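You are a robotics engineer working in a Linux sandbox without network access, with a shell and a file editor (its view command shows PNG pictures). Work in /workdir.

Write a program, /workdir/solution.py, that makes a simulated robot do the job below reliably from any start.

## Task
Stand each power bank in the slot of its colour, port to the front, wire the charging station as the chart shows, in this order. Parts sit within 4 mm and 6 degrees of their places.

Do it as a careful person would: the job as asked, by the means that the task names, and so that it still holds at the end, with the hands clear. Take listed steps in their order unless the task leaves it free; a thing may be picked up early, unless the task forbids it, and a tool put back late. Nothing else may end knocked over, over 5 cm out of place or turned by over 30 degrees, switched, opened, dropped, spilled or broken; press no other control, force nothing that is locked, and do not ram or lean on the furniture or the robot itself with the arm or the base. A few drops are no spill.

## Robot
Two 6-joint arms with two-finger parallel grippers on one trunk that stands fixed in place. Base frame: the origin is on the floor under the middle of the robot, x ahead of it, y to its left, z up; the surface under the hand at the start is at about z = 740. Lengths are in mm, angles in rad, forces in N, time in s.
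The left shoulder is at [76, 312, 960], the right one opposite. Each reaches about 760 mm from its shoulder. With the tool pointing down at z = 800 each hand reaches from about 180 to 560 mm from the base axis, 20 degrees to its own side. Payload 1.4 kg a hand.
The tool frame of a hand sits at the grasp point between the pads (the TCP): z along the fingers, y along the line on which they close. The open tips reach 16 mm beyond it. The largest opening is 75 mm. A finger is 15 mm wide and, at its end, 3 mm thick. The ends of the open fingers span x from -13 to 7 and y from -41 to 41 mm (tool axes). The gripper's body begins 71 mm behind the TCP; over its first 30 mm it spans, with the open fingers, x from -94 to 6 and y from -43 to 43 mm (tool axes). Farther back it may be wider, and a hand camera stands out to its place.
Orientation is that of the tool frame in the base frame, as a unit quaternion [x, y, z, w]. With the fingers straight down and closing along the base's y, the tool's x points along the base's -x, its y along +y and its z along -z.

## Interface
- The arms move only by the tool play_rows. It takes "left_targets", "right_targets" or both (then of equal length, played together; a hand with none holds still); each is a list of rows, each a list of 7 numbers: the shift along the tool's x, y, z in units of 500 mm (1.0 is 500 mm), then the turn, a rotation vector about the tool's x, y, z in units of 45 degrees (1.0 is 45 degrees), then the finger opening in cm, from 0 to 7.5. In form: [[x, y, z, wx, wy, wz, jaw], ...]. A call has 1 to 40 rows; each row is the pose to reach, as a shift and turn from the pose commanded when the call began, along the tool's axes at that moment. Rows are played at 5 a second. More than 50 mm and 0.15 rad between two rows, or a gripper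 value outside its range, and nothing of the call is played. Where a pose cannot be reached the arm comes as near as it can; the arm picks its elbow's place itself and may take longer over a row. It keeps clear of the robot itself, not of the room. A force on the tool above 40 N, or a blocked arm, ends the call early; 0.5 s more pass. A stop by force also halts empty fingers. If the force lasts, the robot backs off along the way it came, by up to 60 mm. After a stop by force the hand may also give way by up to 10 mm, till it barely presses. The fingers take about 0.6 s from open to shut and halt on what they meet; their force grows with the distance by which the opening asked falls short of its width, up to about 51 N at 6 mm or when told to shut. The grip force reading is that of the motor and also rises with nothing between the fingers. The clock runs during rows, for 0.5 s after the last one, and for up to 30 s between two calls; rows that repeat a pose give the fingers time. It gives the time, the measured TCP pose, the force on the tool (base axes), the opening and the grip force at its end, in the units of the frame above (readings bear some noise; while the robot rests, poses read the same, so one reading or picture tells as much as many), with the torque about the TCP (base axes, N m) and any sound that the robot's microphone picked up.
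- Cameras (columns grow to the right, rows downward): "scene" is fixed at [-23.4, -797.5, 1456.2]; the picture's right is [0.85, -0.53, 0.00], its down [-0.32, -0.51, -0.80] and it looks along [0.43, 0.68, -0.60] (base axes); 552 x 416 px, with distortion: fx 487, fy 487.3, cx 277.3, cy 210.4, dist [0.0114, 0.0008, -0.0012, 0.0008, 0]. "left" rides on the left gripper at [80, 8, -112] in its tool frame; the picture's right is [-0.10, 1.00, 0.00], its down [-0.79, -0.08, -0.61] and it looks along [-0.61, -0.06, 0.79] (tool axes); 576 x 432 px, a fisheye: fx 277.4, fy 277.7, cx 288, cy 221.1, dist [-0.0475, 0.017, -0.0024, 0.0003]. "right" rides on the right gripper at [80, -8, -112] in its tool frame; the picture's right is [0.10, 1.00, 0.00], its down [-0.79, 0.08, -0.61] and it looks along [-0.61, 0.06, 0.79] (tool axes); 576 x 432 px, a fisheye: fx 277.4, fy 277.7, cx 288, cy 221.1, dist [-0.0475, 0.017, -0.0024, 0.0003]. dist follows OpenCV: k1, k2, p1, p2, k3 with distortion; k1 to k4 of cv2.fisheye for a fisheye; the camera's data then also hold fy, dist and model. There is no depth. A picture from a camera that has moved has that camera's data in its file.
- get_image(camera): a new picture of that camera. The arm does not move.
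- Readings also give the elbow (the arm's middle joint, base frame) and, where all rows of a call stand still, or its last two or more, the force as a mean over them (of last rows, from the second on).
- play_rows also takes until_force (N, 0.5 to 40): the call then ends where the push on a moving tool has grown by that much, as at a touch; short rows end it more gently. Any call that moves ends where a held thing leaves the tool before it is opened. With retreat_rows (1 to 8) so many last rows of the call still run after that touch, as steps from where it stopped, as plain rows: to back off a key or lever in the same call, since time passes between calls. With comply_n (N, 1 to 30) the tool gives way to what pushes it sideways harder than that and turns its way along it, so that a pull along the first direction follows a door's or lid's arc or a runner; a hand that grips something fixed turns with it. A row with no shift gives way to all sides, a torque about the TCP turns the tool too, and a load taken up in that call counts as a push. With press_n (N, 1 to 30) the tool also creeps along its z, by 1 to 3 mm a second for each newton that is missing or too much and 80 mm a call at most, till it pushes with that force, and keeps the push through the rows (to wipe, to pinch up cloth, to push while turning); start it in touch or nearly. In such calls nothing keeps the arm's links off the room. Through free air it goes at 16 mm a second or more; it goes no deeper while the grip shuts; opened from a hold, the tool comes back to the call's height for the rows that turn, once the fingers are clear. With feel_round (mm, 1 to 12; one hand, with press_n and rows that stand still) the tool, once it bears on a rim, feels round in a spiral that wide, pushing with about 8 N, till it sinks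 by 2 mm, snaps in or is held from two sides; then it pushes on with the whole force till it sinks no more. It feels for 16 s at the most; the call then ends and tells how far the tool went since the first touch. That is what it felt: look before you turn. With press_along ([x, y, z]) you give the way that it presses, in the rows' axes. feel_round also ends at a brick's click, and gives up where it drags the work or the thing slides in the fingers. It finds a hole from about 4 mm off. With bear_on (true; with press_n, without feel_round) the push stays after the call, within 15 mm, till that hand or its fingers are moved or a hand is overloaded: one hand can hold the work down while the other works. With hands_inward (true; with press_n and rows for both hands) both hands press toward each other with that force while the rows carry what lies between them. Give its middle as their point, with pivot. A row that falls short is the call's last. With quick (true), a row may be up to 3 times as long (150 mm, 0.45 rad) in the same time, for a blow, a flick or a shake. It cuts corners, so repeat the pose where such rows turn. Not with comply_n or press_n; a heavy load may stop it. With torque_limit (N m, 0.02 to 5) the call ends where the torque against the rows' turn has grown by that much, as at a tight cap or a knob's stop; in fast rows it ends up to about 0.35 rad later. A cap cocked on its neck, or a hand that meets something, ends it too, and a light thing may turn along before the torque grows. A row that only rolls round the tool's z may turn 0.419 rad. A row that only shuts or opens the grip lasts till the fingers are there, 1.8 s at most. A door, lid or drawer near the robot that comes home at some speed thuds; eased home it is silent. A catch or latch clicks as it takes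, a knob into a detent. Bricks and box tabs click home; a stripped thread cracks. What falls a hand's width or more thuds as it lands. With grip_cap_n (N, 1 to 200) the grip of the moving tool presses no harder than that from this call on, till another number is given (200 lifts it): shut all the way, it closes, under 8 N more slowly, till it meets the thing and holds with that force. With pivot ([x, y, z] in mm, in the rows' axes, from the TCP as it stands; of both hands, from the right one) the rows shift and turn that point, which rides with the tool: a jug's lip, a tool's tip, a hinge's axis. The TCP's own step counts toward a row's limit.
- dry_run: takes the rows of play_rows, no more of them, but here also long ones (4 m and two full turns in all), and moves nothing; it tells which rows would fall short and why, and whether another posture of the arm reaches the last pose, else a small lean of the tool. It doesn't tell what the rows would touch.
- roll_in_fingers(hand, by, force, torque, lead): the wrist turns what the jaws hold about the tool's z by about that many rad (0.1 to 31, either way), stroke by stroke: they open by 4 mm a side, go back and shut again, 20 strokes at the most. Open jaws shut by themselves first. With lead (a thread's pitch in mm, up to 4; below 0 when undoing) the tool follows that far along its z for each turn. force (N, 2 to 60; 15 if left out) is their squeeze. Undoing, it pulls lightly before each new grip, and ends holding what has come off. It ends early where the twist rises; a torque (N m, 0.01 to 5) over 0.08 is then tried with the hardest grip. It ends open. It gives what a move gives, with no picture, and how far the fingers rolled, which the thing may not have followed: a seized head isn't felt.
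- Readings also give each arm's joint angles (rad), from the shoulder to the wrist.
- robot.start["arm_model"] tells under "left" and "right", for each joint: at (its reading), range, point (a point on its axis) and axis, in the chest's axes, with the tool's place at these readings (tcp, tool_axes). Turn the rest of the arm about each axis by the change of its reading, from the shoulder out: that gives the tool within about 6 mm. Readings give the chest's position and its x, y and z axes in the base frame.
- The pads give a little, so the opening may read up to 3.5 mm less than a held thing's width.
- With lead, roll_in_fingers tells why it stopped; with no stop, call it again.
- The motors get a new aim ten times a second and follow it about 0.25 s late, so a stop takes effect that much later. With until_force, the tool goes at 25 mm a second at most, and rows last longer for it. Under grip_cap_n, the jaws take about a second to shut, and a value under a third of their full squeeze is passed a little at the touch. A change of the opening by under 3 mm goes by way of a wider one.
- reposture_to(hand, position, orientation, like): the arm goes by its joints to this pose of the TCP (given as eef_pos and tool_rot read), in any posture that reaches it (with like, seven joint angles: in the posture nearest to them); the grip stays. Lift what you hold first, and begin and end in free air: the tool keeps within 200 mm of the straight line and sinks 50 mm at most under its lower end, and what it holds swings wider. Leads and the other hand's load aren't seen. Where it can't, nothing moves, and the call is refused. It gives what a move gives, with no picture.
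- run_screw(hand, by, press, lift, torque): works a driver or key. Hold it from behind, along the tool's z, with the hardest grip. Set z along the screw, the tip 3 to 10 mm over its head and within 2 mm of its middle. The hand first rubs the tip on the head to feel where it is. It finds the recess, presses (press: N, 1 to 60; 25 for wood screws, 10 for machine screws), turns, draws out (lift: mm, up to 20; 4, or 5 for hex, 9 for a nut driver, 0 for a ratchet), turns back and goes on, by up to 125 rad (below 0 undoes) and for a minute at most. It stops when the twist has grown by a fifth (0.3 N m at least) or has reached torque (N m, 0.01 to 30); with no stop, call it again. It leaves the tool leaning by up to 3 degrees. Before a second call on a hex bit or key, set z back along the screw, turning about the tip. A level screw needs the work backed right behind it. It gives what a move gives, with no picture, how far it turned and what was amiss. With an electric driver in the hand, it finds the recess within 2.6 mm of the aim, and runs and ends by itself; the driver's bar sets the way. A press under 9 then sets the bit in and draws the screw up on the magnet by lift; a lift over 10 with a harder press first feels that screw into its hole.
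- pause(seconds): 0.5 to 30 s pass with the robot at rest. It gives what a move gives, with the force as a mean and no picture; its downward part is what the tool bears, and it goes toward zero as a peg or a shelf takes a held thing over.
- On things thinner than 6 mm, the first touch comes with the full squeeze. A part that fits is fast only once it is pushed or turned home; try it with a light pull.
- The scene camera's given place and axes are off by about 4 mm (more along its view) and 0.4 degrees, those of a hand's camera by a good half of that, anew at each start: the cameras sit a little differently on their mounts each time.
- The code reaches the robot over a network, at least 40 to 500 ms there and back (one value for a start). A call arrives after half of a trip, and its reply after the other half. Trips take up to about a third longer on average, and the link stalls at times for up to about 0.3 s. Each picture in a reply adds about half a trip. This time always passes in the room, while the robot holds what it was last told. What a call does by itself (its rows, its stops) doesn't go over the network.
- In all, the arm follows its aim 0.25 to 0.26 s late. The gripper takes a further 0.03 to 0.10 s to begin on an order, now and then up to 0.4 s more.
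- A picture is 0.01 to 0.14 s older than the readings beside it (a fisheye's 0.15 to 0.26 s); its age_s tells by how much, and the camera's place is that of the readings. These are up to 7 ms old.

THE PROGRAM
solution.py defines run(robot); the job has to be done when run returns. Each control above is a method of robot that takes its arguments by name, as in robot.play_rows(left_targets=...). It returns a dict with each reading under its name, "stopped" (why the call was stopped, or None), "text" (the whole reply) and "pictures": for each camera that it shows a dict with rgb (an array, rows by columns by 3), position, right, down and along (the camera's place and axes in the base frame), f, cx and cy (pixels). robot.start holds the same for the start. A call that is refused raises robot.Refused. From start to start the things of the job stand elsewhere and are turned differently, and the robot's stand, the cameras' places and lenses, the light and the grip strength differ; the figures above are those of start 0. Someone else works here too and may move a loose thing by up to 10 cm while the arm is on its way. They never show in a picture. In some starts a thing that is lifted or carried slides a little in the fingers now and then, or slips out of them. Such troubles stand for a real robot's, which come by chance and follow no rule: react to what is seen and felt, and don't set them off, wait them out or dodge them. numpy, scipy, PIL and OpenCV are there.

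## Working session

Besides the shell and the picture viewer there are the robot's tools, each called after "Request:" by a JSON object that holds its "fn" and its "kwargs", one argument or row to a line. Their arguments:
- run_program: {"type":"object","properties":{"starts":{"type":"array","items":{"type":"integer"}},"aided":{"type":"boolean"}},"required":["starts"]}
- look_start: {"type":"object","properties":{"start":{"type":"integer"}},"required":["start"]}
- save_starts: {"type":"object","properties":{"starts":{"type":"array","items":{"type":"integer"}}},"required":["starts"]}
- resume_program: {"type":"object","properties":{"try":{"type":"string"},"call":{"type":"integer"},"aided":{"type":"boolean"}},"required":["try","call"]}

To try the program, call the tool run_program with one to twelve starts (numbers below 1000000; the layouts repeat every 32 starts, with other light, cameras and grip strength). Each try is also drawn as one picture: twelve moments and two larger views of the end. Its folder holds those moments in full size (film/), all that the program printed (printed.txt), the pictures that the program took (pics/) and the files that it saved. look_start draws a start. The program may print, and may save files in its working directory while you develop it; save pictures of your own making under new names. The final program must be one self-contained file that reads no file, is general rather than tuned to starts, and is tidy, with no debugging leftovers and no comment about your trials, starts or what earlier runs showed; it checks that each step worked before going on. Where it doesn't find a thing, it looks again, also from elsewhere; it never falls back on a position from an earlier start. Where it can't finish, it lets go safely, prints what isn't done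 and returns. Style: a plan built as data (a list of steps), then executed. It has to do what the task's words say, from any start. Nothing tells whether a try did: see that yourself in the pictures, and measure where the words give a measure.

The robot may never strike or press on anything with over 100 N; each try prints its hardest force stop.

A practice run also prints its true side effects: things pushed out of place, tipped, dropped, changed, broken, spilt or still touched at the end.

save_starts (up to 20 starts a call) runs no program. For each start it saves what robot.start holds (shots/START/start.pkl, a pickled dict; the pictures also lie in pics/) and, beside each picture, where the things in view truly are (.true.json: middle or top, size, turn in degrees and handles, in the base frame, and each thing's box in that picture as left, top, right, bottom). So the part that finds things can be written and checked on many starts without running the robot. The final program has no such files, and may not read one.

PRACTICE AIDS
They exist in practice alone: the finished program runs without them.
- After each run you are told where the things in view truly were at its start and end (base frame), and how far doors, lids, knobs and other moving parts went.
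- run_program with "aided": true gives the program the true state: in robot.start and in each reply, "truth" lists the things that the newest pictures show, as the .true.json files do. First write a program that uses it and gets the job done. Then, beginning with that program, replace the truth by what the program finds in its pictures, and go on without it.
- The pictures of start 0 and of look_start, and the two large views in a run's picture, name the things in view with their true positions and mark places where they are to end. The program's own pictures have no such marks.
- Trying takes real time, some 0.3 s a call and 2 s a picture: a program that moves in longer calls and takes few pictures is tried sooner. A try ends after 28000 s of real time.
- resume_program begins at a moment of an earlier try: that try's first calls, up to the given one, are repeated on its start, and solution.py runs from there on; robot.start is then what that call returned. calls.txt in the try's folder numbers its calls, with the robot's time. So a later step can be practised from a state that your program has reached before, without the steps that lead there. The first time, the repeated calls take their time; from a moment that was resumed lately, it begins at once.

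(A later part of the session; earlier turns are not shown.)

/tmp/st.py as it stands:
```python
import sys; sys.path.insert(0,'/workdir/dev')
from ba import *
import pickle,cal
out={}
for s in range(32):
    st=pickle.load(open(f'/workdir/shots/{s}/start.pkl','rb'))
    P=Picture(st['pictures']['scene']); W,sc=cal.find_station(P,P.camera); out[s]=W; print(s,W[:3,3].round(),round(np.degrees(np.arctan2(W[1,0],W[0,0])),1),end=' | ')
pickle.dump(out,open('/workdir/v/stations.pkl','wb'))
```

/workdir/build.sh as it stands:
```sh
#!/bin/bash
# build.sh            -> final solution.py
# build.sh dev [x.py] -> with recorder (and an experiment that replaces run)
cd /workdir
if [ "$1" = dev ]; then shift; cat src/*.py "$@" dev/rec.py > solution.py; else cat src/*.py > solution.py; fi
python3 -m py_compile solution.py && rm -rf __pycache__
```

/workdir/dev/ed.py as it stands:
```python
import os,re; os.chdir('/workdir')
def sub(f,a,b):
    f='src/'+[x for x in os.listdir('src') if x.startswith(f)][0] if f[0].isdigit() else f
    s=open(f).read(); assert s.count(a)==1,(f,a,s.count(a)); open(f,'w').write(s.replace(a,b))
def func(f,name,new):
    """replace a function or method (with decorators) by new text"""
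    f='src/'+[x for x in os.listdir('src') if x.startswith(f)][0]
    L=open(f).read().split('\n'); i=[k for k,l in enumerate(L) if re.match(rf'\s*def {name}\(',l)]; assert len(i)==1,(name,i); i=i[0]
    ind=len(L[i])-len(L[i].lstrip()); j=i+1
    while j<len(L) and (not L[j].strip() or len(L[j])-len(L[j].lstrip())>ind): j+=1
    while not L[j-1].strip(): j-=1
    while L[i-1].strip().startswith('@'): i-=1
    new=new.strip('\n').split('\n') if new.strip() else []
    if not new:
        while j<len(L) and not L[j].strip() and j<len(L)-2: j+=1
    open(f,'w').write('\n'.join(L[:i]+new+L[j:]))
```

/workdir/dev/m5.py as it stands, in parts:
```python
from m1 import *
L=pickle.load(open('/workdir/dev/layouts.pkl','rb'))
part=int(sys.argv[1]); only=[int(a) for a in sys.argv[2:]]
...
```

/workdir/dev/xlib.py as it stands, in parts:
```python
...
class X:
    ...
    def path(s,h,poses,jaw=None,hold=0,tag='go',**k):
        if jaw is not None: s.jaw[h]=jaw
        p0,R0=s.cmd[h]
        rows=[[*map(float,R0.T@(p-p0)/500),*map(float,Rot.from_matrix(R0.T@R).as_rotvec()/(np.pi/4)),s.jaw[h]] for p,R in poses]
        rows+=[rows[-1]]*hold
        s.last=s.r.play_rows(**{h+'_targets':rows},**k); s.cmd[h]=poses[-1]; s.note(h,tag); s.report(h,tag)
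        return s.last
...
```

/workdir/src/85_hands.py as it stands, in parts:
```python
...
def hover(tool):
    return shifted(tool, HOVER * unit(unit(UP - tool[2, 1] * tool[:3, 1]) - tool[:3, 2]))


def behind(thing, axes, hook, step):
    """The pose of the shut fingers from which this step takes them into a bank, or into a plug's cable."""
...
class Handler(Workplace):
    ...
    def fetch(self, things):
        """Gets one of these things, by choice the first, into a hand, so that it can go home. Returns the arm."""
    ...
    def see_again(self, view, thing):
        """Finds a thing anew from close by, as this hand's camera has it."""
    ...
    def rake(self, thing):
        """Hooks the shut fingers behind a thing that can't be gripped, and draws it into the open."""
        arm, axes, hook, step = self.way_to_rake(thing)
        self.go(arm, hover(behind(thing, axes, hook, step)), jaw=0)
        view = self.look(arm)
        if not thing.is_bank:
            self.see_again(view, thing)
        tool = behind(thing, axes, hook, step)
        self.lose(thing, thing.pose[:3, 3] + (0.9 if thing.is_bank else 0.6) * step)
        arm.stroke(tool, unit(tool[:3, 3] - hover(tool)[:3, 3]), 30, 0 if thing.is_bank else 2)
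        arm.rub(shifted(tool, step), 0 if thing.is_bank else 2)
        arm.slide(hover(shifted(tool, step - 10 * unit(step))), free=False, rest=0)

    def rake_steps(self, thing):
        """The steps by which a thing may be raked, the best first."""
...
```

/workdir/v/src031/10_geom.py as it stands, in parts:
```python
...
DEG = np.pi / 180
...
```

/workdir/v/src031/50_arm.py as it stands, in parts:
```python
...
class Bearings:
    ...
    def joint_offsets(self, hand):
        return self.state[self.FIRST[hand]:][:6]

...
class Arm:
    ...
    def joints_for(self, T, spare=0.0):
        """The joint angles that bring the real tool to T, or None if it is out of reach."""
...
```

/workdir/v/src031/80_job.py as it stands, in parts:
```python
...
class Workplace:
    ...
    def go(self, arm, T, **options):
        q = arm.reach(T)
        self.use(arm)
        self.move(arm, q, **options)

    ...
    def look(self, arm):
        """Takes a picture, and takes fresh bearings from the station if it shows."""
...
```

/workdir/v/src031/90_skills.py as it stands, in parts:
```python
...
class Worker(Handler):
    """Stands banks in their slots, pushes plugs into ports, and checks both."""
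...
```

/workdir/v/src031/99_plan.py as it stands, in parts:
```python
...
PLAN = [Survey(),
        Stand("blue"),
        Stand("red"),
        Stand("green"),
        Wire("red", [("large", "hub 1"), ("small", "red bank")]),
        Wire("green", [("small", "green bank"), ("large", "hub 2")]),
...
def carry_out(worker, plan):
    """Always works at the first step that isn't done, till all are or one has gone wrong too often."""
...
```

Request:
{"fn": "run_program", "kwargs": {
  "starts": [23,55,87,119,13,28,30,16],
  "aided": true
}}

```text
start 23: the program ran to its end; ended at 101 s after 41 calls; force stops 0; side effects: none; picture: runs/032_start23/film.png
truly, at the start (base frame, mm): power bank middle [517.0, 297.0, 768.0], turned -78.0 degrees; power bank middle [491.0, 418.0, 768.0], turned 102.0 degrees; power bank middle [538.0, 210.0, 768.0], turned -98.0 degrees; red lead middle [303.0, 258.0, 742.0]; large plug middle [332.0, 163.0, 744.0], turned -152.0 degrees; small plug middle [367.0, 183.0, 744.0], turned -152.0 degrees; green lead middle [397.0, -547.0, 743.0]; large plug middle [462.0, -470.0, 745.0], turned -29.0 degrees; small plug middle [423.0, -452.0, 744.0], turned -27.0 degrees; blue lead middle [676.0, 350.0, 742.0]; large plug middle [635.0, 259.0, 744.0], turned 167.0 degrees; small plug middle [674.0, 251.0, 744.0], turned 167.0 degrees; yellow lead middle [470.0, -480.0, 742.0]; large plug middle [466.0, -381.0, 744.0], turned 14.0 degrees; small plug middle [428.0, -392.0, 744.0], turned 13.0 degrees; black lead middle [726.0, -454.0, 742.0]
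truly, at the end (base frame, mm): power bank middle [517.0, 297.0, 768.0], turned -78.0 degrees; power bank middle [491.0, 418.0, 768.0], turned 102.0 degrees; power bank middle [538.0, 210.0, 768.0], turned -98.0 degrees; large plug middle [332.0, 163.0, 744.0], turned -152.0 degrees; small plug middle [367.0, 183.0, 744.0], turned -152.0 degrees; green lead middle [397.0, -547.0, 743.0]; large plug middle [462.0, -470.0, 745.0], turned -29.0 degrees; small plug middle [423.0, -452.0, 744.0], turned -27.0 degrees; blue lead middle [676.0, 350.0, 742.0]; large plug middle [635.0, 259.0, 744.0], turned 167.0 degrees; small plug middle [674.0, 251.0, 744.0], turned 167.0 degrees; yellow lead middle [470.0, -480.0, 742.0]; large plug middle [466.0, -381.0, 744.0], turned 14.0 degrees; small plug middle [428.0, -392.0, 744.0], turned 13.0 degrees; black lead middle [610.0, -509.0, 742.0]; round plug middle [699.0, -450.0, 745.0], turned -48.0 degrees
dark [ 716. -358.  746.] -> [array([ 660., -438.,  746.]), array([ 703., -452.,  746.])]
  fetched 2
blue near

start 55: the program ran to its end; ended at 99 s after 41 calls; force stops 0; side effects: none; picture: runs/032_start55/film.png
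truly, at the start (base frame, mm): power bank middle [517.0, 297.0, 768.0], turned -78.0 degrees; power bank middle [491.0, 418.0, 768.0], turned 102.0 degrees; power bank middle [538.0, 210.0, 768.0], turned -98.0 degrees; red lead middle [303.0, 258.0, 742.0]; large plug middle [332.0, 163.0, 744.0], turned -152.0 degrees; small plug middle [367.0, 183.0, 744.0], turned -152.0 degrees; green lead middle [397.0, -547.0, 743.0]; large plug middle [462.0, -470.0, 745.0], turned -29.0 degrees; small plug middle [423.0, -452.0, 744.0], turned -27.0 degrees; blue lead middle [676.0, 350.0, 742.0]; large plug middle [635.0, 259.0, 744.0], turned 167.0 degrees; small plug middle [674.0, 251.0, 744.0], turned 167.0 degrees; yellow lead middle [470.0, -480.0, 742.0]; large plug middle [466.0, -381.0, 744.0], turned 14.0 degrees; small plug middle [428.0, -392.0, 744.0], turned 13.0 degrees; black lead middle [726.0, -454.0, 742.0]
truly, at the end (base frame, mm): power bank middle [517.0, 297.0, 768.0], turned -78.0 degrees; power bank middle [491.0, 418.0, 768.0], turned 102.0 degrees; power bank middle [538.0, 210.0, 768.0], turned -98.0 degrees; green lead middle [397.0, -547.0, 743.0]; large plug middle [462.0, -470.0, 745.0], turned -29.0 degrees; small plug middle [423.0, -452.0, 744.0], turned -27.0 degrees; blue lead middle [676.0, 350.0, 742.0]; large plug middle [635.0, 259.0, 744.0], turned 167.0 degrees; small plug middle [674.0, 251.0, 744.0], turned 167.0 degrees; yellow lead middle [470.0, -480.0, 742.0]; large plug middle [466.0, -381.0, 744.0], turned 14.0 degrees; small plug middle [428.0, -392.0, 744.0], turned 13.0 degrees; black lead middle [607.0, -509.0, 742.0]; round plug middle [697.0, -451.0, 745.0], turned -49.0 degrees; round plug middle [653.0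, -429.0, 745.0], turned -51.0 degrees
dark [ 717. -358.  746.] -> [array([ 700., -452.,  746.]), array([ 657., -439.,  746.])]
  fetched 2
blue near

start 87: the program ran to its end; ended at 110 s after 41 calls; force stops 0; side effects: none; picture: runs/032_start87/film.png
truly, at the start (base frame, mm): power bank middle [517.0, 297.0, 768.0], turned -78.0 degrees; power bank middle [491.0, 418.0, 768.0], turned 102.0 degrees; power bank middle [538.0, 210.0, 768.0], turned -98.0 degrees; red lead middle [303.0, 258.0, 742.0]; large plug middle [332.0, 163.0, 744.0], turned -152.0 degrees; small plug middle [367.0, 183.0, 744.0], turned -152.0 degrees; green lead middle [397.0, -547.0, 743.0]; large plug middle [462.0, -470.0, 745.0], turned -29.0 degrees; small plug middle [423.0, -452.0, 744.0], turned -27.0 degrees; blue lead middle [676.0, 350.0, 742.0]; large plug middle [635.0, 259.0, 744.0], turned 167.0 degrees; small plug middle [674.0, 251.0, 744.0], turned 167.0 degrees; yellow lead middle [470.0, -480.0, 742.0]; large plug middle [466.0, -381.0, 744.0], turned 14.0 degrees; small plug middle [428.0, -392.0, 744.0], turned 13.0 degrees; black lead middle [726.0, -454.0, 742.0]
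truly, at the end (base frame, mm): power bank middle [517.0, 297.0, 768.0], turned -78.0 degrees; power bank middle [491.0, 418.0, 768.0], turned 102.0 degrees; power bank middle [538.0, 210.0, 768.0], turned -98.0 degrees; red lead middle [303.0, 258.0, 742.0]; large plug middle [332.0, 163.0, 744.0], turned -152.0 degrees; small plug middle [367.0, 183.0, 744.0], turned -152.0 degrees; green lead middle [397.0, -547.0, 743.0]; large plug middle [462.0, -470.0, 745.0], turned -29.0 degrees; small plug middle [423.0, -452.0, 744.0], turned -27.0 degrees; blue lead middle [676.0, 350.0, 742.0]; large plug middle [635.0, 259.0, 744.0], turned 167.0 degrees; small plug middle [674.0, 251.0, 744.0], turned 167.0 degrees; yellow lead middle [470.0, -480.0, 742.0]; large plug middle [466.0, -381.0, 744.0], turned 14.0 degrees; small plug middle [428.0, -392.0, 744.0], turned 13.0 degrees; black lead middle [609.0, -509.0, 742.0]
dark [ 717. -357.  746.] -> [array([ 659., -438.,  746.]), array([ 701., -451.,  746.])]
  fetched 2
blue near

start 119: the program ran to its end; ended at 113 s after 37 calls; force stops 0; side effects: none; picture: runs/032_start119/film.png
truly, at the start (base frame, mm): power bank middle [517.0, 297.0, 768.0], turned -78.0 degrees; power bank middle [491.0, 418.0, 768.0], turned 102.0 degrees; power bank middle [538.0, 210.0, 768.0], turned -98.0 degrees; red lead middle [303.0, 258.0, 742.0]; large plug middle [332.0, 163.0, 744.0], turned -152.0 degrees; small plug middle [367.0, 183.0, 744.0], turned -152.0 degrees; green lead middle [397.0, -547.0, 743.0]; large plug middle [462.0, -470.0, 745.0], turned -29.0 degrees; small plug middle [423.0, -452.0, 744.0], turned -27.0 degrees; blue lead middle [676.0, 350.0, 742.0]; large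 plug middle [635.0, 259.0, 744.0], turned 167.0 degrees; small plug middle [674.0, 251.0, 744.0], turned 167.0 degrees; yellow lead middle [470.0, -480.0, 742.0]; large plug middle [466.0, -381.0, 744.0], turned 14.0 degrees; small plug middle [428.0, -392.0, 744.0], turned 13.0 degrees; black lead middle [726.0, -454.0, 742.0]
truly, at the end (base frame, mm): power bank middle [517.0, 297.0, 768.0], turned -78.0 degrees; power bank middle [491.0, 418.0, 768.0], turned 102.0 degrees; power bank middle [538.0, 210.0, 768.0], turned -98.0 degrees; red lead middle [303.0, 258.0, 742.0]; large plug middle [332.0, 163.0, 744.0], turned -152.0 degrees; small plug middle [367.0, 183.0, 744.0], turned -152.0 degrees; green lead middle [397.0, -547.0, 743.0]; large plug middle [462.0, -470.0, 745.0], turned -29.0 degrees; small plug middle [423.0, -452.0, 744.0], turned -27.0 degrees; blue lead middle [676.0, 350.0, 742.0]; large plug middle [635.0, 259.0, 744.0], turned 167.0 degrees; small plug middle [674.0, 251.0, 744.0], turned 167.0 degrees; yellow lead middle [470.0, -480.0, 742.0]; large plug middle [466.0, -381.0, 744.0], turned 14.0 degrees; small plug middle [428.0, -392.0, 744.0], turned 13.0 degrees; black lead middle [702.0, -442.0, 742.0]
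dark [ 720. -358.  746.] -> [array([ 721., -347.,  746.]), array([ 757., -364.,  746.])]
dark Trouble out of the right arm's reach
blue near

start 13: the program ran to its end; ended at 104 s after 41 calls; force stops 0; side effects: none; picture: runs/032_start13/film.png
truly, at the start (base frame, mm): power bank middle [531.0, 464.0, 768.0], turned -78.0 degrees; power bank middle [574.0, 592.0, 768.0], turned -139.0 degrees; power bank middle [404.0, 249.0, 768.0], turned 88.0 degrees; red lead middle [371.0, 427.0, 742.0]; large plug middle [375.0, 327.0, 744.0], turned -166.0 degrees; small plug middle [414.0, 338.0, 744.0], turned -166.0 degrees; green lead middle [391.0, -322.0, 742.0]; large plug middle [468.0, -259.0, 744.0], turned -39.0 degrees; small plug middle [436.0, -234.0, 744.0], turned -39.0 degrees; blue lead middle [707.0, 474.0, 742.0]; large plug middle [704.0, 375.0, 744.0], turned -170.0 degrees; small plug middle [743.0, 383.0, 744.0], turned -170.0 degrees; yellow lead middle [542.0, -374.0, 742.0]; large plug middle [565.0, -278.0, 744.0], turned -2.0 degrees; small plug middle [525.0, -277.0, 744.0], turned -2.0 degrees; black lead middle [764.0, -362.0, 742.0]
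truly, at the end (base frame, mm): power bank middle [531.0, 464.0, 768.0], turned -78.0 degrees; power bank middle [574.0, 592.0, 768.0], turned -139.0 degrees; power bank middle [404.0, 249.0, 768.0], turned 88.0 degrees; red lead middle [371.0, 427.0, 742.0]; large plug middle [375.0, 327.0, 744.0], turned -166.0 degrees; small plug middle [414.0, 338.0, 744.0], turned -166.0 degrees; green lead middle [391.0, -322.0, 742.0]; large plug middle [468.0, -259.0, 744.0], turned -39.0 degrees; small plug middle [436.0, -234.0, 744.0], turned -39.0 degrees; blue lead middle [707.0, 474.0, 742.0]; large plug middle [704.0, 375.0, 744.0], turned -170.0 degrees; small plug middle [743.0, 383.0, 744.0], turned -170.0 degrees; yellow lead middle [542.0, -374.0, 742.0]; large plug middle [565.0, -278.0, 744.0], turned -2.0 degrees; small plug middle [525.0, -277.0, 744.0], turned -2.0 degrees; black lead middle [673.0, -367.0, 742.0]
dark [ 719. -272.  746.] -> [array([ 600., -286.,  746.]), array([ 753., -271.,  746.])]
  fetched 2
blue Trouble no way to get at the blue large plug

start 28: the program ran to its end; ended at 110 s after 41 calls; force stops 0; side effects: none; picture: runs/032_start28/film.png
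truly, at the start (base frame, mm): power bank middle [500.0, 386.0, 768.0], turned 90.0 degrees; power bank middle [515.0, 440.0, 768.0], turned -110.0 degrees; power bank middle [469.0, 327.0, 768.0], turned -93.0 degrees; red lead middle [313.0, 327.0, 742.0]; large plug middle [290.0, 231.0, 744.0], turned 178.0 degrees; small plug middle [330.0, 231.0, 744.0], turned 178.0 degrees; green lead middle [382.0, -442.0, 742.0]; large plug middle [405.0, -346.0, 744.0], turned -2.0 degrees; small plug middle [365.0, -346.0, 744.0], turned -2.0 degrees; blue lead middle [762.0, 313.0, 742.0]; large plug middle [700.0, 234.0, 744.0], turned 153.0 degrees; small plug middle [736.0, 217.0, 744.0], turned 153.0 degrees; yellow lead middle [450.0, -470.0, 742.0]; large plug middle [488.0, -378.0, 744.0], turned -11.0 degrees; small plug middle [449.0, -372.0, 744.0], turned -11.0 degrees; black lead middle [635.0, -465.0, 742.0]
truly, at the end (base frame, mm): power bank middle [500.0, 386.0, 768.0], turned 90.0 degrees; power bank middle [515.0, 440.0, 768.0], turned -110.0 degrees; power bank middle [469.0, 327.0, 768.0], turned -93.0 degrees; red lead middle [313.0, 327.0, 742.0]; green lead middle [382.0, -442.0, 742.0]; large plug middle [405.0, -346.0, 744.0], turned -2.0 degrees; small plug middle [365.0, -346.0, 744.0], turned -2.0 degrees; blue lead middle [695.0, 351.0, 742.0]; large plug middle [662.0, 264.0, 744.0], turned -176.0 degrees; small plug middle [732.0, 248.0, 744.0], turned -169.0 degrees; yellow lead middle [450.0, -470.0, 742.0]; large plug middle [488.0, -378.0, 744.0], turned -11.0 degrees; small plug middle [449.0, -372.0, 744.0], turned -11.0 degrees; black lead middle [635.0, -465.0, 742.0]; round plug middle [659.0, -369.0, 745.0], turned -3.0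 degrees; round plug middle [619.0, -367.0, 745.0], turned -3.0 degrees
dark near
blue [698. 235. 744.] -> [array([688., 268., 744.]), array([738., 243., 744.])]
  fetched 2

start 30: the program ran to its end; ended at 67 s after 23 calls; force stops 0; side effects: none; picture: runs/032_start30/film.png
truly, at the start (base frame, mm): power bank middle [529.0, 386.0, 768.0], turned -93.0 degrees; power bank middle [551.0, 488.0, 768.0], turned 26.0 degrees; power bank middle [428.0, 245.0, 768.0], turned -71.0 degrees; red lead middle [476.0, 368.0, 742.0]; large plug middle [501.0, 329.0, 744.0], turned 156.0 degrees; small plug middle [538.0, 314.0, 744.0], turned 156.0 degrees; green lead middle [332.0, -394.0, 742.0]; large plug middle [398.0, -319.0, 744.0], turned -30.0 degrees; small plug middle [363.0, -300.0, 744.0], turned -30.0 degrees; blue lead middle [744.0, 407.0, 742.0]; large plug middle [722.0, 310.0, 744.0], turned 179.0 degrees; small plug middle [762.0, 311.0, 744.0], turned 179.0 degrees; yellow lead middle [532.0, -469.0, 743.0]; large plug middle [537.0, -371.0, 745.0], turned 8.0 degrees; small plug middle [500.0, -376.0, 744.0], turned 9.0 degrees; black lead middle [565.0, -446.0, 743.0]
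truly, at the end (base frame, mm): power bank middle [529.0, 386.0, 768.0], turned -93.0 degrees; power bank middle [551.0, 488.0, 768.0], turned 26.0 degrees; power bank middle [428.0, 245.0, 768.0], turned -71.0 degrees; red lead middle [476.0, 368.0, 742.0]; large plug middle [501.0, 329.0, 744.0], turned 156.0 degrees; small plug middle [538.0, 314.0, 744.0], turned 156.0 degrees; green lead middle [332.0, -394.0, 742.0]; large plug middle [398.0, -319.0, 744.0], turned -30.0 degrees; small plug middle [363.0, -300.0, 744.0], turned -30.0 degrees; blue lead middle [744.0, 407.0, 742.0]; large plug middle [722.0, 310.0, 744.0], turned 179.0 degrees; small plug middle [762.0, 311.0, 744.0], turned 179.0 degrees; yellow lead middle [532.0, -469.0, 743.0]; large plug middle [537.0, -371.0, 745.0], turned 8.0 degrees; small plug middle [500.0, -376.0, 744.0], turned 9.0 degrees; black lead middle [565.0, -446.0, 743.0]
dark near
blue Trouble no way to get at the blue large plug

start 16: the program ran to its end; ended at 154 s after 57 calls; force stops 0; side effects: none; picture: runs/032_start16/film.png
truly, at the start (base frame, mm): power bank middle [544.0, 492.0, 768.0], turned -84.0 degrees; power bank middle [536.0, 602.0, 768.0], turned 112.0 degrees; power bank middle [534.0, 422.0, 768.0], turned -82.0 degrees; red lead middle [421.0, 519.0, 742.0]; large plug middle [376.0, 430.0, 744.0], turned 165.0 degrees; small plug middle [415.0, 421.0, 744.0], turned 165.0 degrees; green lead middle [345.0, -251.0, 742.0]; large plug middle [418.0, -184.0, 744.0], turned -36.0 degrees; small plug middle [384.0, -161.0, 744.0], turned -36.0 degrees; blue lead middle [681.0, 505.0, 742.0]; large plug middle [667.0, 407.0, 744.0], turned -177.0 degrees; small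 plug middle [707.0, 410.0, 744.0], turned -177.0 degrees; yellow lead middle [488.0, -218.0, 742.0]; large plug middle [501.0, -120.0, 744.0], turned 4.0 degrees; small plug middle [461.0, -124.0, 744.0], turned 4.0 degrees; black lead middle [740.0, -288.0, 742.0]
truly, at the end (base frame, mm): power bank middle [544.0, 492.0, 768.0], turned -84.0 degrees; power bank middle [536.0, 602.0, 768.0], turned 112.0 degrees; power bank middle [534.0, 422.0, 768.0], turned -82.0 degrees; red lead middle [421.0, 519.0, 742.0]; large plug middle [376.0, 430.0, 744.0], turned 165.0 degrees; small plug middle [415.0, 421.0, 744.0], turned 165.0 degrees; green lead middle [345.0, -251.0, 742.0]; large plug middle [418.0, -184.0, 744.0], turned -36.0 degrees; small plug middle [384.0, -161.0, 744.0], turned -36.0 degrees; blue lead middle [681.0, 505.0, 742.0]; large plug middle [667.0, 407.0, 744.0], turned -177.0 degrees; small plug middle [707.0, 410.0, 744.0], turned -177.0 degrees; yellow lead middle [488.0, -218.0, 742.0]; large plug middle [501.0, -120.0, 744.0], turned 4.0 degrees; small plug middle [461.0, -124.0, 744.0], turned 4.0 degrees; black lead middle [537.0, -312.0, 742.0]
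dark [ 725. -191.  746.] -> [array([ 767., -194.,  746.]), array([ 576., -263.,  746.])]
  fetched 3
blue Trouble no way to get at the blue large plug
```

```bash
cd /workdir && for s in 119 23 28 16; do echo == $s; sed -n '15,60p' runs/032_start$s/log.txt | cut -c1-190; done; python3 dev/st.py 32 2>&1 | tail -20
```

```text
== 119
  18    52 look [ 210. -264.] right st True
  18    52 found black round plug [ 210.  -265.7    5.2] h80.8 p0.0 r0.0 237 turn -81 | no truth
  18    52 found black round plug [ 249.3 -271.5    5.2] h80.7 p0.0 r0.0 271 turn -81 | no truth
  18    52 rake black round plug right [11.4  5.3 -9.9] yaw72 lean-33 roll-43 hook 150 step [-122.   69.    0.]
  20    59 see_again False [ 210.  -265.7    5.2] h80.8 p0.0 r0.0 fit 0.00/0 st False | no truth
  20    59 lose black round plug [ 137. -225.]
  21    64   stroke miss [ 1.2 -2.4  2.4] F [-9.2, 3.9, 3.3]
  22    69   rub miss [ 0.6 -8.5 -0.5] F [4.3, -4.9, -0.6]
  25    77 look [ 137. -225.] right st True
  27    80 look [ 212. -254.] right st True
  27    80 found black round plug [ 211.6 -254.3    5.2] h66.3 p0.0 r0.0 236 turn -66 | no truth
  27    80 found black round plug [ 247.7 -271.7    5.2] h67.2 p0.0 r0.0 268 turn -67 | no truth
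  29    84 look [ 211. -254.] right st True
  29    84 found black round plug [ 211.9 -254.1    5.2] h67.4 p0.0 r0.0 301 turn -67 | no truth
  29    84 found black round plug [ 248.4 -271.4    5.2] h71.1 p0.0 r0.0 319 turn -71 | no truth
  29    84 rake black round plug right [  9.2  -0.6 -13.1] yaw-82 lean-7 roll34 hook 110 step [-129.   54.    0.]
  31    91 see_again True [ 214.3 -254.6    4.2] h68.0 p0.0 r0.0 fit 0.98/41 st False | no truth
  31    91 lose black round plug [ 137. -222.]
  31    91 TROUBLE in stroke : out of the right arm's reach
  31    91 recover
  35   104 look [126. 347.] left st True
  35   104 found blue small plug [164.8 339.1   4.2] h-99.4 p-0.0 r0.0 266 turn 99 | true small [674.0, 251.0, 744.0] h-103 tilt90 z[740.0, 749.0]
  35   104 found blue large plug [125.6 347.8   4.2] h-103.3 p-0.0 r0.0 234 turn 103 | true large [635.0, 259.0, 744.0] h-103 tilt90 z[740.0, 749.0]
  37   112 cpu 9
== 23
  18    46 look [ 251. -270.] right st False
  18    46 found black round plug [ 245.1 -271.2    5.2] h79.9 p0.0 r-0.0 284 turn -80 | no truth
  18    46 found black round plug [ 206.4 -265.6    5.2] h80.6 p0.0 r0.0 252 turn -81 | no truth
  18    46 rake black round plug right [12.6 -1.1 -9.9] yaw27 lean-42 roll-34 hook 150 step [-121.  -71.    0.]
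  20    50 see_again True [ 210.6 -267.     1.8] h80.0 p0.0 r-0.0 fit 0.97/46 st False | no truth
  20    50 lose black round plug [ 138. -310.]
  21    54   stroke miss [1.4 1.9 0.4] F [-9.5, 3.1, 4.0]
  22    59   rub miss [ 8.1 12.9  2. ] F [5.2, -3.1, -2.0]
  25    64 look [ 245. -271.] right st True
  25    64 found black round plug [ 193.6 -359.8    5.2] h50.8 p0.0 r0.0 265 turn -51 | no truth
  25    64 found black round plug [ 150.5 -346.6    5.2] h50.7 p0.0 r0.0 230 turn -51 | no truth
  27    68 look [ 150. -347.] right st False
  27    68 found black round plug [ 151.3 -346.2    5.2] h52.5 p0.0 r-0.0 232 turn -52 | no truth
  27    68 found black round plug [ 194.5 -359.6    5.2] h53.0 p0.0 r0.0 263 turn -53 | no truth
  29    70 see_again True [ 152.3 -344.6    3.8] h52.4 p0.0 r0.0 fit 0.97/44 st False | no truth
  29    70 close_on right black round plug [ 661.1 -437.   742.4] yaw22 lean-40 roll-0 open 36 cost 3.4
  30    74   stroke miss [-0.3 -4.   2.5] F [-10.7, 2.8, 2.6]
  31    75   shut 9.7
  32    77 holding 9.7 hold [-0.6  0.  -0.9] h0.0 p40.2 r-0.0
  33    80 release black round plug [ 138.5 -352.5   17. ] h22.4 p-0.3 r-0.4
  39    94 look [126. 347.] left st True
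  39    94 found blue small plug [165.  339.5   4.2] h-103.3 p-0.0 r-0.0 261 turn 103 | true small [674.0, 251.0, 744.0] h-103 tilt90 z[740.0, 749.0]
  39    94 found blue large plug [125.9 348.2   4.2] h-103.5 p-0.0 r-0.0 231 turn 103 | true large [635.0, 259.0, 744.0] h-103 tilt90 z[740.0, 749.0]
  41   101 cpu 7
== 28
  18    48 look [ 160. -377.] right st False
  18    48 found black round plug [ 195.3 -379.2    5.1] h87.8 p0.0 r-0.0 253 turn -88 | no truth
  18    48 found black round plug [ 155.9 -377.2    5.1] h88.6 p0.0 r-0.0 226 turn -89 | no truth
  21    58 look [241. 223.] left st False
  21    58 found blue small plug [271.4 208.    4.1] h-114.4 p0.0 r0.0 266 turn 114 | true small [736.0, 217.0, 744.0] h-117 tilt90 z[740.0, 749.0]
  21    58 found blue large plug [236.1 225.6   4.1] h-115.3 p0.0 r0.0 233 turn 115 | true large [700.0, 234.0, 744.0] h-117 tilt90 z[740.0, 749.0]
  21    58 rake blue large plug left [11.8 -4.5 -9.9] yaw-52 lean-42 roll34 hook 110 step [-59.  60.   0.]
  23    63 see_again True [237.8 226.7   2.4] h-115.6 p0.0 r0.0 fit 0.95/59 st False | true large [700.0, 234.0, 744.0] h-117 tilt90 z[740.0, 749.0]
  23    63 lose blue large plug [202. 263.]
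  24    67   stroke miss [ 1.   0.1 -0.5] F [-11.3, -0.9, 2.6]
  25    71   rub miss [  2.1 -14.8  -0.5] F [7.8, -0.3, -1.5]
  28    78 look [202. 263.] left st True
  28    78 found blue small plug [275.9 233.1   4.1] h-94.3 p0.0 r0.0 330 turn 94 | true small [734.0, 243.0, 744.0] h-92 tilt90 z[740.0, 749.0]
  28    78 found blue large plug [226.4 258.5   4.1] h-89.0 p0.0 r0.0 299 turn 89 | true large [685.0, 267.0, 744.0] h-90 tilt90 z[740.0, 749.0]
  30    82 look [226. 259.] left st False
  30    82 found blue small plug [272.5 233.9   4.1] h-89.2 p0.0 r0.0 265 turn 89 | true small [734.0, 243.0, 744.0] h-92 tilt90 z[740.0, 749.0]
  30    82 found blue large plug [223.6 259.3   4.1] h-90.3 p0.0 r0.0 233 turn 90 | true large [685.0, 267.0, 744.0] h-90 tilt90 z[740.0, 749.0]
  32    87 see_again True [224.1 257.6   4.1] h-90.3 p-0.0 r0.0 fit 0.97/58 st False | true large [685.0, 267.0, 744.0] h-90 tilt90 z[740.0, 749.0]
  32    87 close_on left blue large plug [685.7 268.3 746.5] yaw-60 lean-44 roll6 open 42 cost 5.1
  33    91   stroke miss [-0.1  1.6  0.3] F [-7.1, 0.0, 3.3]
  34    92   shut 14.7
  35    95 holding 14.7 hold [-2.5  0.  -1.9] h-0.0 p41.9 r0.0
  36    97 release blue large plug [201.  270.2   8.8] h-60.4 p-1.0 r4.4
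  41   110 cpu 9
== 16
  18    52 look [ 259. -301.] right st False
  18    52 found black round plug [ 252.8 -304.8    5.3] h81.7 p0.0 r0.0 289 turn -82 | no truth
  18    52 found black round plug [ 213.7 -301.2    5.3] h81.4 p0.0 r0.0 258 turn -81 | no truth
  18    52 rake black round plug right [11.5  5.2 -9.9] yaw-7 lean-42 roll34 hook 65 step [-120.  -73.    0.]
  20    56 see_again True [ 216.5 -301.3    1.1] h81.8 p0.0 r0.0 fit 0.98/51 st False | no truth
  20    56 lose black round plug [ 145. -345.]
  21    60   stroke miss [ 1.  -0.8  1.2] F [-9.1, -0.5, 2.6]
  22    65   rub miss [2.4 2.  0.8] F [6.5, -0.8, -1.4]
  25    71 look [ 253. -305.] right st True
  25    71 found black round plug [ 256.3 -303.3    5.3] h67.7 p0.0 r0.0 360 turn -68 | no truth
  25    71 found black round plug [  65.9 -372.7    5.3] h140.4 p-0.0 r0.0 228 turn -140 | no truth
  27    74 look [ 256. -303.] right st True
  29    77 look [ 256. -303.] right st False
  29    77 found black round plug [ 255.7 -304.4    5.3] h66.6 p0.0 r-0.0 294 turn -67 | no truth
  31    82 look [  66. -373.] right st True
  33    88 see_again True [  68.2 -374.     6. ] h142.4 p0.0 r-0.0 fit 0.95/41 st False | no truth
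  33    88 close_on right black round plug [ 579.5 -264.6  743.5] yaw-38 lean-28 roll0 open 25 cost 1.8
  34    92   stroke miss [-0.2  0.6  0.9] F [-7.7, -0.5, 3.0]
  35    94   shut 9.9
  36    96 holding 9.9 hold [-2.1  0.   2.9] h-180.0 p-28.4 r0.0
  36    96 rest black round plug [ -82.  -344.     5.5] h105.0 p0.0 r-0.0 [ 429.4 -236.8  744. ] yaw-75 lean-28 roll0
  36    96 lose black round plug [ 162. -318.]
  38   103 release black round plug [ -82.2 -344.5    7. ] h104.7 p0.2 r-0.1
  43   113 look [ 161. -318.] right st True
  43   113 found black round plug [ 155.4 -342.2    5.3] h34.6 p-0.0 r-0.0 272 turn -35 | no truth
  45   117 see_again True [ 155.2 -341.2    5.1] h33.8 p-0.0 r-0.0 fit 0.95/39 st True | no truth
  45   117 close_on right black round plug [ 664.7 -232.3  743.6] yaw34 lean-40 roll-0 open 25 cost 0.4
  46   121   stroke miss [ 0.5 -1.7  0.7] F [-8.4, -1.1, 1.9]
  47   123   shut 9.7
  48   125 holding 9.7 hold [0.8 0.  0.1] h-0.0 p40.2 r-0.0
  49   127 release black round plug [ 143.1 -350.5   18.6] h34.0 p-0.0 r-0.2
  55   142 look [159. 296.] left st True
  55   142 found blue small plug [199.9 298.6   4.4] h-87.6 p-0.0 r-0.0 264 turn 88 | true small [707.0, 410.0, 744.0] h-87 tilt90 z[740.0, 749.0]
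  55   142 found blue large plug [159.4 296.2   4.4] h-87.1 p-0.0 r-0.0 230 turn 87 | true large [667.0, 407.0, 744.0] h-87 tilt90 z[740.0, 749.0]
  55   142 TROUBLE in way_to_rake : no way to get at the blue large plug
  55   142 recover
  57   154 cpu 15
```

```bash
cd /workdir && python3 - <<'EOF'
import sys; sys.path.insert(0,'/workdir/dev')
from ed import *
sub('85','''        self.go(arm, hover(behind(thing, axes, hook, step)), jaw=0)
        view = self.look(arm)
        if not thing.is_bank:
            self.see_again(view, thing)
        tool = behind(thing, axes, hook, step)
''','''        tool = behind(thing, axes, hook, step)
        self.go(arm, hover(tool), jaw=0)
        view = self.look(arm)
        if not thing.is_bank:
            self.see_again(view, thing)
        tool = next((T for T in (behind(thing, axes, hook, step), tool) if arm.joints_for(T) is not None), tool)
''')
EOF
cat > dev/x25.py <<'EOF'
def run(robot):
    w=Worker(robot); carry_out(w,PLAN[:1]); print((w.bearings.joint_offsets('right')/DEG).round(1))
    class Get:
        done=False
        def is_done(s,w): return s.done
        def do(s,w):
            lead=w.leads['dark']
            for p in lead: p.port='hub IN'
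            arm=w.fetch(lead); print('fetched',len(lead[0].tries)+len(lead[1].tries)); s.done=True
    carry_out(w,[Get()])
EOF
./build.sh dev dev/x25.py
```

```text
(no output)
```

Request:
{"fn": "run_program", "kwargs": {
  "starts": [119,1143,151,183,215,247,279,311],
  "aided": true
}}

```text
start 119: the program ran to its end; ended at 87 s after 30 calls; force stops 0; side effects: station black lead b is still touched; picture: runs/033_start119/film.png
truly, at the start (base frame, mm): power bank middle [517.0, 297.0, 768.0], turned -78.0 degrees; power bank middle [491.0, 418.0, 768.0], turned 102.0 degrees; power bank middle [538.0, 210.0, 768.0], turned -98.0 degrees; red lead middle [303.0, 258.0, 742.0]; large plug middle [332.0, 163.0, 744.0], turned -152.0 degrees; small plug middle [367.0, 183.0, 744.0], turned -152.0 degrees; green lead middle [397.0, -547.0, 743.0]; large plug middle [462.0, -470.0, 745.0], turned -29.0 degrees; small plug middle [423.0, -452.0, 744.0], turned -27.0 degrees; blue lead middle [676.0, 350.0, 742.0]; large plug middle [635.0, 259.0, 744.0], turned 167.0 degrees; small plug middle [674.0, 251.0, 744.0], turned 167.0 degrees; yellow lead middle [470.0, -480.0, 742.0]; large plug middle [466.0, -381.0, 744.0], turned 14.0 degrees; small plug middle [428.0, -392.0, 744.0], turned 13.0 degrees; black lead middle [726.0, -454.0, 742.0]
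truly, at the end (base frame, mm): power bank middle [517.0, 297.0, 768.0], turned -78.0 degrees; power bank middle [491.0, 418.0, 768.0], turned 102.0 degrees; power bank middle [538.0, 210.0, 768.0], turned -98.0 degrees; red lead middle [303.0, 258.0, 742.0]; large plug middle [332.0, 163.0, 744.0], turned -152.0 degrees; small plug middle [367.0, 183.0, 744.0], turned -152.0 degrees; green lead middle [397.0, -547.0, 743.0]; large plug middle [462.0, -470.0, 745.0], turned -29.0 degrees; blue lead middle [676.0, 350.0, 742.0]; large plug middle [635.0, 259.0, 744.0], turned 167.0 degrees; small plug middle [674.0, 251.0, 744.0], turned 167.0 degrees; yellow lead middle [470.0, -480.0, 742.0]; large plug middle [466.0, -381.0, 744.0], turned 14.0 degrees; small plug middle [428.0, -392.0, 744.0], turned 13.0 degrees; black lead middle [612.0, -503.0, 754.0]; round plug middle [706.0, -437.0, 745.0], turned -43.0 degrees
[-0.3 -0.9 -0.1 -1.3 -0.5  3.9]
fetched 2

start 1143: the program ran to its end; ended at 85 s after 34 calls; force stops 0; side effects: station black lead b is still touched; picture: runs/033_start1143/film.png
truly, at the start (base frame, mm): power bank middle [517.0, 297.0, 768.0], turned -78.0 degrees; power bank middle [491.0, 418.0, 768.0], turned 102.0 degrees; power bank middle [538.0, 210.0, 768.0], turned -98.0 degrees; red lead middle [303.0, 258.0, 742.0]; large plug middle [332.0, 163.0, 744.0], turned -152.0 degrees; small plug middle [367.0, 183.0, 744.0], turned -152.0 degrees; green lead middle [397.0, -547.0, 743.0]; large plug middle [462.0, -470.0, 745.0], turned -29.0 degrees; small plug middle [423.0, -452.0, 744.0], turned -27.0 degrees; blue lead middle [676.0, 350.0, 742.0]; large plug middle [635.0, 259.0, 744.0],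 turned 167.0 degrees; small plug middle [674.0, 251.0, 744.0], turned 167.0 degrees; yellow lead middle [470.0, -480.0, 742.0]; large plug middle [466.0, -381.0, 744.0], turned 14.0 degrees; small plug middle [428.0, -392.0, 744.0], turned 13.0 degrees; black lead middle [726.0, -454.0, 742.0]
truly, at the end (base frame, mm): power bank middle [517.0, 297.0, 768.0], turned -78.0 degrees; power bank middle [491.0, 418.0, 768.0], turned 102.0 degrees; power bank middle [538.0, 210.0, 768.0], turned -98.0 degrees; red lead middle [303.0, 258.0, 742.0]; large plug middle [332.0, 163.0, 744.0], turned -152.0 degrees; small plug middle [367.0, 183.0, 744.0], turned -152.0 degrees; green lead middle [397.0, -547.0, 743.0]; large plug middle [462.0, -470.0, 745.0], turned -29.0 degrees; small plug middle [423.0, -452.0, 744.0], turned -27.0 degrees; blue lead middle [676.0, 350.0, 742.0]; large plug middle [635.0, 259.0, 744.0], turned 167.0 degrees; small plug middle [674.0, 251.0, 744.0], turned 167.0 degrees; yellow lead middle [470.0, -480.0, 742.0]; large plug middle [466.0, -381.0, 744.0], turned 14.0 degrees; small plug middle [428.0, -392.0, 744.0], turned 13.0 degrees; black lead middle [663.0, -415.0, 754.0]
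[-0.4 -0.9 -0.2 -1.3 -0.4  4.2]
fetched 2

start 151: the program ran to its end; ended at 146 s after 56 calls; force stops 1, the hardest at 40 N; side effects: station black lead a is still touched; picture: runs/033_start151/film.png
truly, at the start (base frame, mm): power bank middle [517.0, 297.0, 768.0], turned -78.0 degrees; power bank middle [491.0, 418.0, 768.0], turned 102.0 degrees; power bank middle [538.0, 210.0, 768.0], turned -98.0 degrees; red lead middle [303.0, 258.0, 742.0]; large plug middle [332.0, 163.0, 744.0], turned -152.0 degrees; small plug middle [367.0, 183.0, 744.0], turned -152.0 degrees; green lead middle [397.0, -547.0, 743.0]; large plug middle [462.0, -470.0, 745.0], turned -29.0 degrees; small plug middle [423.0, -452.0, 744.0], turned -27.0 degrees; blue lead middle [676.0, 350.0, 742.0]; large plug middle [635.0, 259.0, 744.0], turned 167.0 degrees; small plug middle [674.0, 251.0, 744.0], turned 167.0 degrees; yellow lead middle [470.0, -480.0, 742.0]; large plug middle [466.0, -381.0, 744.0], turned 14.0 degrees; small plug middle [428.0, -392.0, 744.0], turned 13.0 degrees; black lead middle [726.0, -454.0, 742.0]
truly, at the end (base frame, mm): power bank middle [517.0, 297.0, 768.0], turned -78.0 degrees; power bank middle [491.0, 418.0, 768.0], turned 102.0 degrees; power bank middle [538.0, 210.0, 768.0], turned -98.0 degrees; red lead middle [303.0, 258.0, 742.0]; large plug middle [332.0, 163.0, 744.0], turned -152.0 degrees; small plug middle [367.0, 183.0, 744.0], turned -152.0 degrees; green lead middle [397.0, -547.0, 743.0]; large plug middle [462.0, -470.0, 745.0], turned -29.0 degrees; small plug middle [423.0, -452.0, 744.0], turned -27.0 degrees; blue lead middle [676.0, 350.0, 742.0]; large plug middle [635.0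, 259.0, 744.0], turned 167.0 degrees; small plug middle [674.0, 251.0, 744.0], turned 167.0 degrees; yellow lead middle [470.0, -480.0, 742.0]; large plug middle [466.0, -381.0, 744.0], turned 14.0 degrees; small plug middle [428.0, -392.0, 744.0], turned 13.0 degrees; black lead middle [577.0, -416.0, 754.0]
[-0.3 -1.  -0.2 -1.1 -0.4  4.2]
Trouble: stopped in row 2 (right hand): the force on the tool passed its limit at 40 N (the readings are from after the stop); the commanded pose is now the measured one.
Trouble: no way to get at the black round plug.
Trouble: no way to get at the black round plug.
fetched 6

start 183: the program ran to its end; ended at 116 s after 45 calls; force stops 0; side effects: station black lead a is still touched; picture: runs/033_start183/film.png
truly, at the start (base frame, mm): power bank middle [517.0, 297.0, 768.0], turned -78.0 degrees; power bank middle [491.0, 418.0, 768.0], turned 102.0 degrees; power bank middle [538.0, 210.0, 768.0], turned -98.0 degrees; red lead middle [303.0, 258.0, 742.0]; large plug middle [332.0, 163.0, 744.0], turned -152.0 degrees; small plug middle [367.0, 183.0, 744.0], turned -152.0 degrees; green lead middle [397.0, -547.0, 743.0]; large plug middle [462.0, -470.0, 745.0], turned -29.0 degrees; small plug middle [423.0, -452.0, 744.0], turned -27.0 degrees; blue lead middle [676.0, 350.0, 742.0]; large plug middle [635.0, 259.0, 744.0], turned 167.0 degrees; small plug middle [674.0, 251.0, 744.0], turned 167.0 degrees; yellow lead middle [470.0, -480.0, 742.0]; large plug middle [466.0, -381.0, 744.0], turned 14.0 degrees; small plug middle [428.0, -392.0, 744.0], turned 13.0 degrees; black lead middle [726.0, -454.0, 742.0]
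truly, at the end (base frame, mm): power bank middle [517.0, 297.0, 768.0], turned -78.0 degrees; power bank middle [491.0, 418.0, 768.0], turned 102.0 degrees; power bank middle [538.0, 210.0, 768.0], turned -98.0 degrees; red lead middle [303.0, 258.0, 742.0]; large plug middle [332.0, 163.0, 744.0], turned -152.0 degrees; small plug middle [367.0, 183.0, 744.0], turned -152.0 degrees; green lead middle [397.0, -547.0, 743.0]; large plug middle [462.0, -470.0, 745.0], turned -29.0 degrees; small plug middle [423.0, -452.0, 744.0], turned -27.0 degrees; blue lead middle [676.0, 350.0, 742.0]; large plug middle [635.0, 259.0, 744.0], turned 167.0 degrees; small plug middle [674.0, 251.0, 744.0], turned 167.0 degrees; yellow lead middle [470.0, -480.0, 742.0]; large plug middle [466.0, -381.0, 744.0], turned 14.0 degrees; small plug middle [428.0, -392.0, 744.0], turned 13.0 degrees; black lead middle [583.0, -427.0, 755.0]
[-0.3 -1.2 -0.1 -1.2 -0.4  4.1]
fetched 3

start 215: the program ran to its end; ended at 163 s after 58 calls; force stops 0; side effects: station black lead a is still touched; picture: runs/033_start215/film.png
truly, at the start (base frame, mm): power bank middle [517.0, 297.0, 768.0], turned -78.0 degrees; power bank middle [491.0, 418.0, 768.0], turned 102.0 degrees; power bank middle [538.0, 210.0, 768.0], turned -98.0 degrees; red lead middle [303.0, 258.0, 742.0]; large plug middle [332.0, 163.0, 744.0], turned -152.0 degrees; small plug middle [367.0, 183.0, 744.0], turned -152.0 degrees; green lead middle [397.0, -547.0, 743.0]; large plug middle [462.0, -470.0, 745.0], turned -29.0 degrees; small plug middle [423.0, -452.0, 744.0], turned -27.0 degrees; blue lead middle [676.0, 350.0, 742.0]; large plug middle [635.0, 259.0, 744.0], turned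 167.0 degrees; small plug middle [674.0, 251.0, 744.0], turned 167.0 degrees; yellow lead middle [470.0, -480.0, 742.0]; large plug middle [466.0, -381.0, 744.0], turned 14.0 degrees; small plug middle [428.0, -392.0, 744.0], turned 13.0 degrees; black lead middle [726.0, -454.0, 742.0]
truly, at the end (base frame, mm): power bank middle [517.0, 297.0, 768.0], turned -78.0 degrees; power bank middle [491.0, 418.0, 768.0], turned 102.0 degrees; power bank middle [538.0, 210.0, 768.0], turned -98.0 degrees; red lead middle [303.0, 258.0, 742.0]; large plug middle [332.0, 163.0, 744.0], turned -152.0 degrees; small plug middle [367.0, 183.0, 744.0], turned -152.0 degrees; green lead middle [397.0, -547.0, 743.0]; large plug middle [462.0, -470.0, 745.0], turned -29.0 degrees; small plug middle [423.0, -452.0, 744.0], turned -27.0 degrees; blue lead middle [676.0, 350.0, 742.0]; large plug middle [635.0, 259.0, 744.0], turned 167.0 degrees; small plug middle [674.0, 251.0, 744.0], turned 167.0 degrees; yellow lead middle [469.0, -481.0, 742.0]; large plug middle [466.0, -381.0, 744.0], turned 11.0 degrees; small plug middle [428.0, -392.0, 744.0], turned 13.0 degrees; black lead middle [547.0, -436.0, 754.0]
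[-0.3 -1.1 -0.1 -1.3 -0.4  4.1]
Trouble: no way to get at the black round plug.
Trouble: no way to get at the black round plug.
fetched 6

start 247: the program ran to its end; ended at 81 s after 30 calls; force stops 0; side effects: station black lead a is still touched; picture: runs/033_start247/film.png
truly, at the start (base frame, mm): power bank middle [517.0, 297.0, 768.0], turned -78.0 degrees; power bank middle [491.0, 418.0, 768.0], turned 102.0 degrees; power bank middle [538.0, 210.0, 768.0], turned -98.0 degrees; red lead middle [303.0, 258.0, 742.0]; large plug middle [332.0, 163.0, 744.0], turned -152.0 degrees; small plug middle [367.0, 183.0, 744.0], turned -152.0 degrees; green lead middle [397.0, -547.0, 743.0]; large plug middle [462.0, -470.0, 745.0], turned -29.0 degrees; small plug middle [423.0, -452.0, 744.0], turned -27.0 degrees; blue lead middle [676.0, 350.0, 742.0]; yellow lead middle [470.0, -480.0, 742.0]; large plug middle [466.0, -381.0, 744.0], turned 14.0 degrees; small plug middle [428.0, -392.0, 744.0], turned 13.0 degrees; black lead middle [726.0, -454.0, 742.0]; round plug middle [759.0, -360.0, 745.0], turned -8.0 degrees; round plug middle [720.0, -355.0, 745.0], turned -8.0 degrees
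truly, at the end (base frame, mm): power bank middle [517.0, 297.0, 768.0], turned -78.0 degrees; power bank middle [491.0, 418.0, 768.0], turned 102.0 degrees; power bank middle [538.0, 210.0, 768.0], turned -98.0 degrees; red lead middle [303.0, 258.0, 742.0]; large plug middle [332.0, 163.0, 744.0], turned -152.0 degrees; small plug middle [367.0, 183.0, 744.0], turned -152.0 degrees; green lead middle [397.0, -547.0, 743.0]; large plug middle [462.0, -470.0, 745.0], turned -29.0 degrees; small plug middle [423.0, -452.0, 744.0], turned -27.0 degrees; blue lead middle [676.0, 350.0, 742.0]; large plug middle [635.0, 259.0, 744.0], turned 167.0 degrees; small plug middle [674.0, 251.0, 744.0], turned 167.0 degrees; yellow lead middle [470.0, -480.0, 742.0]; large plug middle [466.0, -381.0, 744.0], turned 14.0 degrees; small plug middle [428.0, -392.0, 744.0], turned 13.0 degrees; black lead middle [607.0, -461.0, 752.0]
[-0.4 -1.  -0.1 -1.2 -0.4  4. ]
fetched 2

start 279: the program ran to its end; ended at 328 s after 123 calls; force stops 0; side effects: station black lead b is still touched; picture: runs/033_start279/film.png
truly, at the start (base frame, mm): power bank middle [517.0, 297.0, 768.0], turned -78.0 degrees; power bank middle [491.0, 418.0, 768.0], turned 102.0 degrees; power bank middle [538.0, 210.0, 768.0], turned -98.0 degrees; red lead middle [303.0, 258.0, 742.0]; large plug middle [332.0, 163.0, 744.0], turned -152.0 degrees; small plug middle [367.0, 183.0, 744.0], turned -152.0 degrees; green lead middle [397.0, -547.0, 743.0]; large plug middle [462.0, -470.0, 745.0], turned -29.0 degrees; small plug middle [423.0, -452.0, 744.0], turned -27.0 degrees; blue lead middle [676.0, 350.0, 742.0]; large plug middle [635.0, 259.0, 744.0],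 turned 167.0 degrees; small plug middle [674.0, 251.0, 744.0], turned 167.0 degrees; yellow lead middle [470.0, -480.0, 742.0]; large plug middle [466.0, -381.0, 744.0], turned 14.0 degrees; small plug middle [428.0, -392.0, 744.0], turned 13.0 degrees; black lead middle [726.0, -454.0, 742.0]
truly, at the end (base frame, mm): power bank middle [517.0, 297.0, 768.0], turned -78.0 degrees; power bank middle [491.0, 418.0, 768.0], turned 102.0 degrees; power bank middle [538.0, 210.0, 768.0], turned -98.0 degrees; red lead middle [303.0, 258.0, 742.0]; large plug middle [332.0, 163.0, 744.0], turned -152.0 degrees; small plug middle [367.0, 183.0, 744.0], turned -152.0 degrees; green lead middle [397.0, -547.0, 743.0]; large plug middle [462.0, -470.0, 745.0], turned -31.0 degrees; small plug middle [423.0, -452.0, 744.0], turned -27.0 degrees; blue lead middle [676.0, 350.0, 742.0]; large plug middle [635.0, 259.0, 744.0], turned 167.0 degrees; small plug middle [674.0, 251.0, 744.0], turned 167.0 degrees; yellow lead middle [466.0, -482.0, 742.0]; large plug middle [467.0, -382.0, 744.0], turned 11.0 degrees; small plug middle [428.0, -392.0, 744.0], turned 14.0 degrees; black lead middle [562.0, -506.0, 754.0]
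[-0.3 -0.9 -0.1 -1.2 -0.4  4.1]
Trouble: the right arm was held up.
Trouble: the right arm was held up.
fetched 12

start 311: the program ran to its end; ended at 83 s after 30 calls; force stops 0; side effects: station black lead b is still touched; picture: runs/033_start311/film.png
truly, at the start (base frame, mm): power bank middle [517.0, 297.0, 768.0], turned -78.0 degrees; power bank middle [491.0, 418.0, 768.0], turned 102.0 degrees; power bank middle [538.0, 210.0, 768.0], turned -98.0 degrees; red lead middle [303.0, 258.0, 742.0]; large plug middle [332.0, 163.0, 744.0], turned -152.0 degrees; small plug middle [367.0, 183.0, 744.0], turned -152.0 degrees; green lead middle [397.0, -547.0, 743.0]; large plug middle [462.0, -470.0, 745.0], turned -29.0 degrees; small plug middle [423.0, -452.0, 744.0], turned -27.0 degrees; blue lead middle [676.0, 350.0, 742.0]; large plug middle [635.0, 259.0, 744.0], turned 167.0 degrees; small plug middle [674.0, 251.0, 744.0], turned 167.0 degrees; yellow lead middle [470.0, -480.0, 742.0]; large plug middle [466.0, -381.0, 744.0], turned 14.0 degrees; small plug middle [428.0, -392.0, 744.0], turned 13.0 degrees; black lead middle [726.0, -454.0, 742.0]
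truly, at the end (base frame, mm): power bank middle [517.0, 297.0, 768.0], turned -78.0 degrees; power bank middle [491.0, 418.0, 768.0], turned 102.0 degrees; power bank middle [538.0, 210.0, 768.0], turned -98.0 degrees; red lead middle [303.0, 258.0, 742.0]; large plug middle [332.0, 163.0, 744.0], turned -152.0 degrees; small plug middle [367.0, 183.0, 744.0], turned -152.0 degrees; green lead middle [397.0, -547.0, 743.0]; large plug middle [462.0, -470.0, 745.0], turned -29.0 degrees; small plug middle [423.0, -452.0, 744.0], turned -27.0 degrees; blue lead middle [676.0, 350.0, 742.0]; large plug middle [635.0, 259.0, 744.0], turned 167.0 degrees; small plug middle [674.0, 251.0, 744.0], turned 167.0 degrees; yellow lead middle [470.0, -480.0, 742.0]; large plug middle [466.0, -381.0, 744.0], turned 14.0 degrees; small plug middle [428.0, -392.0, 744.0], turned 13.0 degrees; black lead middle [615.0, -506.0, 754.0]
[-0.4 -1.1 -0.1 -1.3 -0.4  4.2]
fetched 2
```

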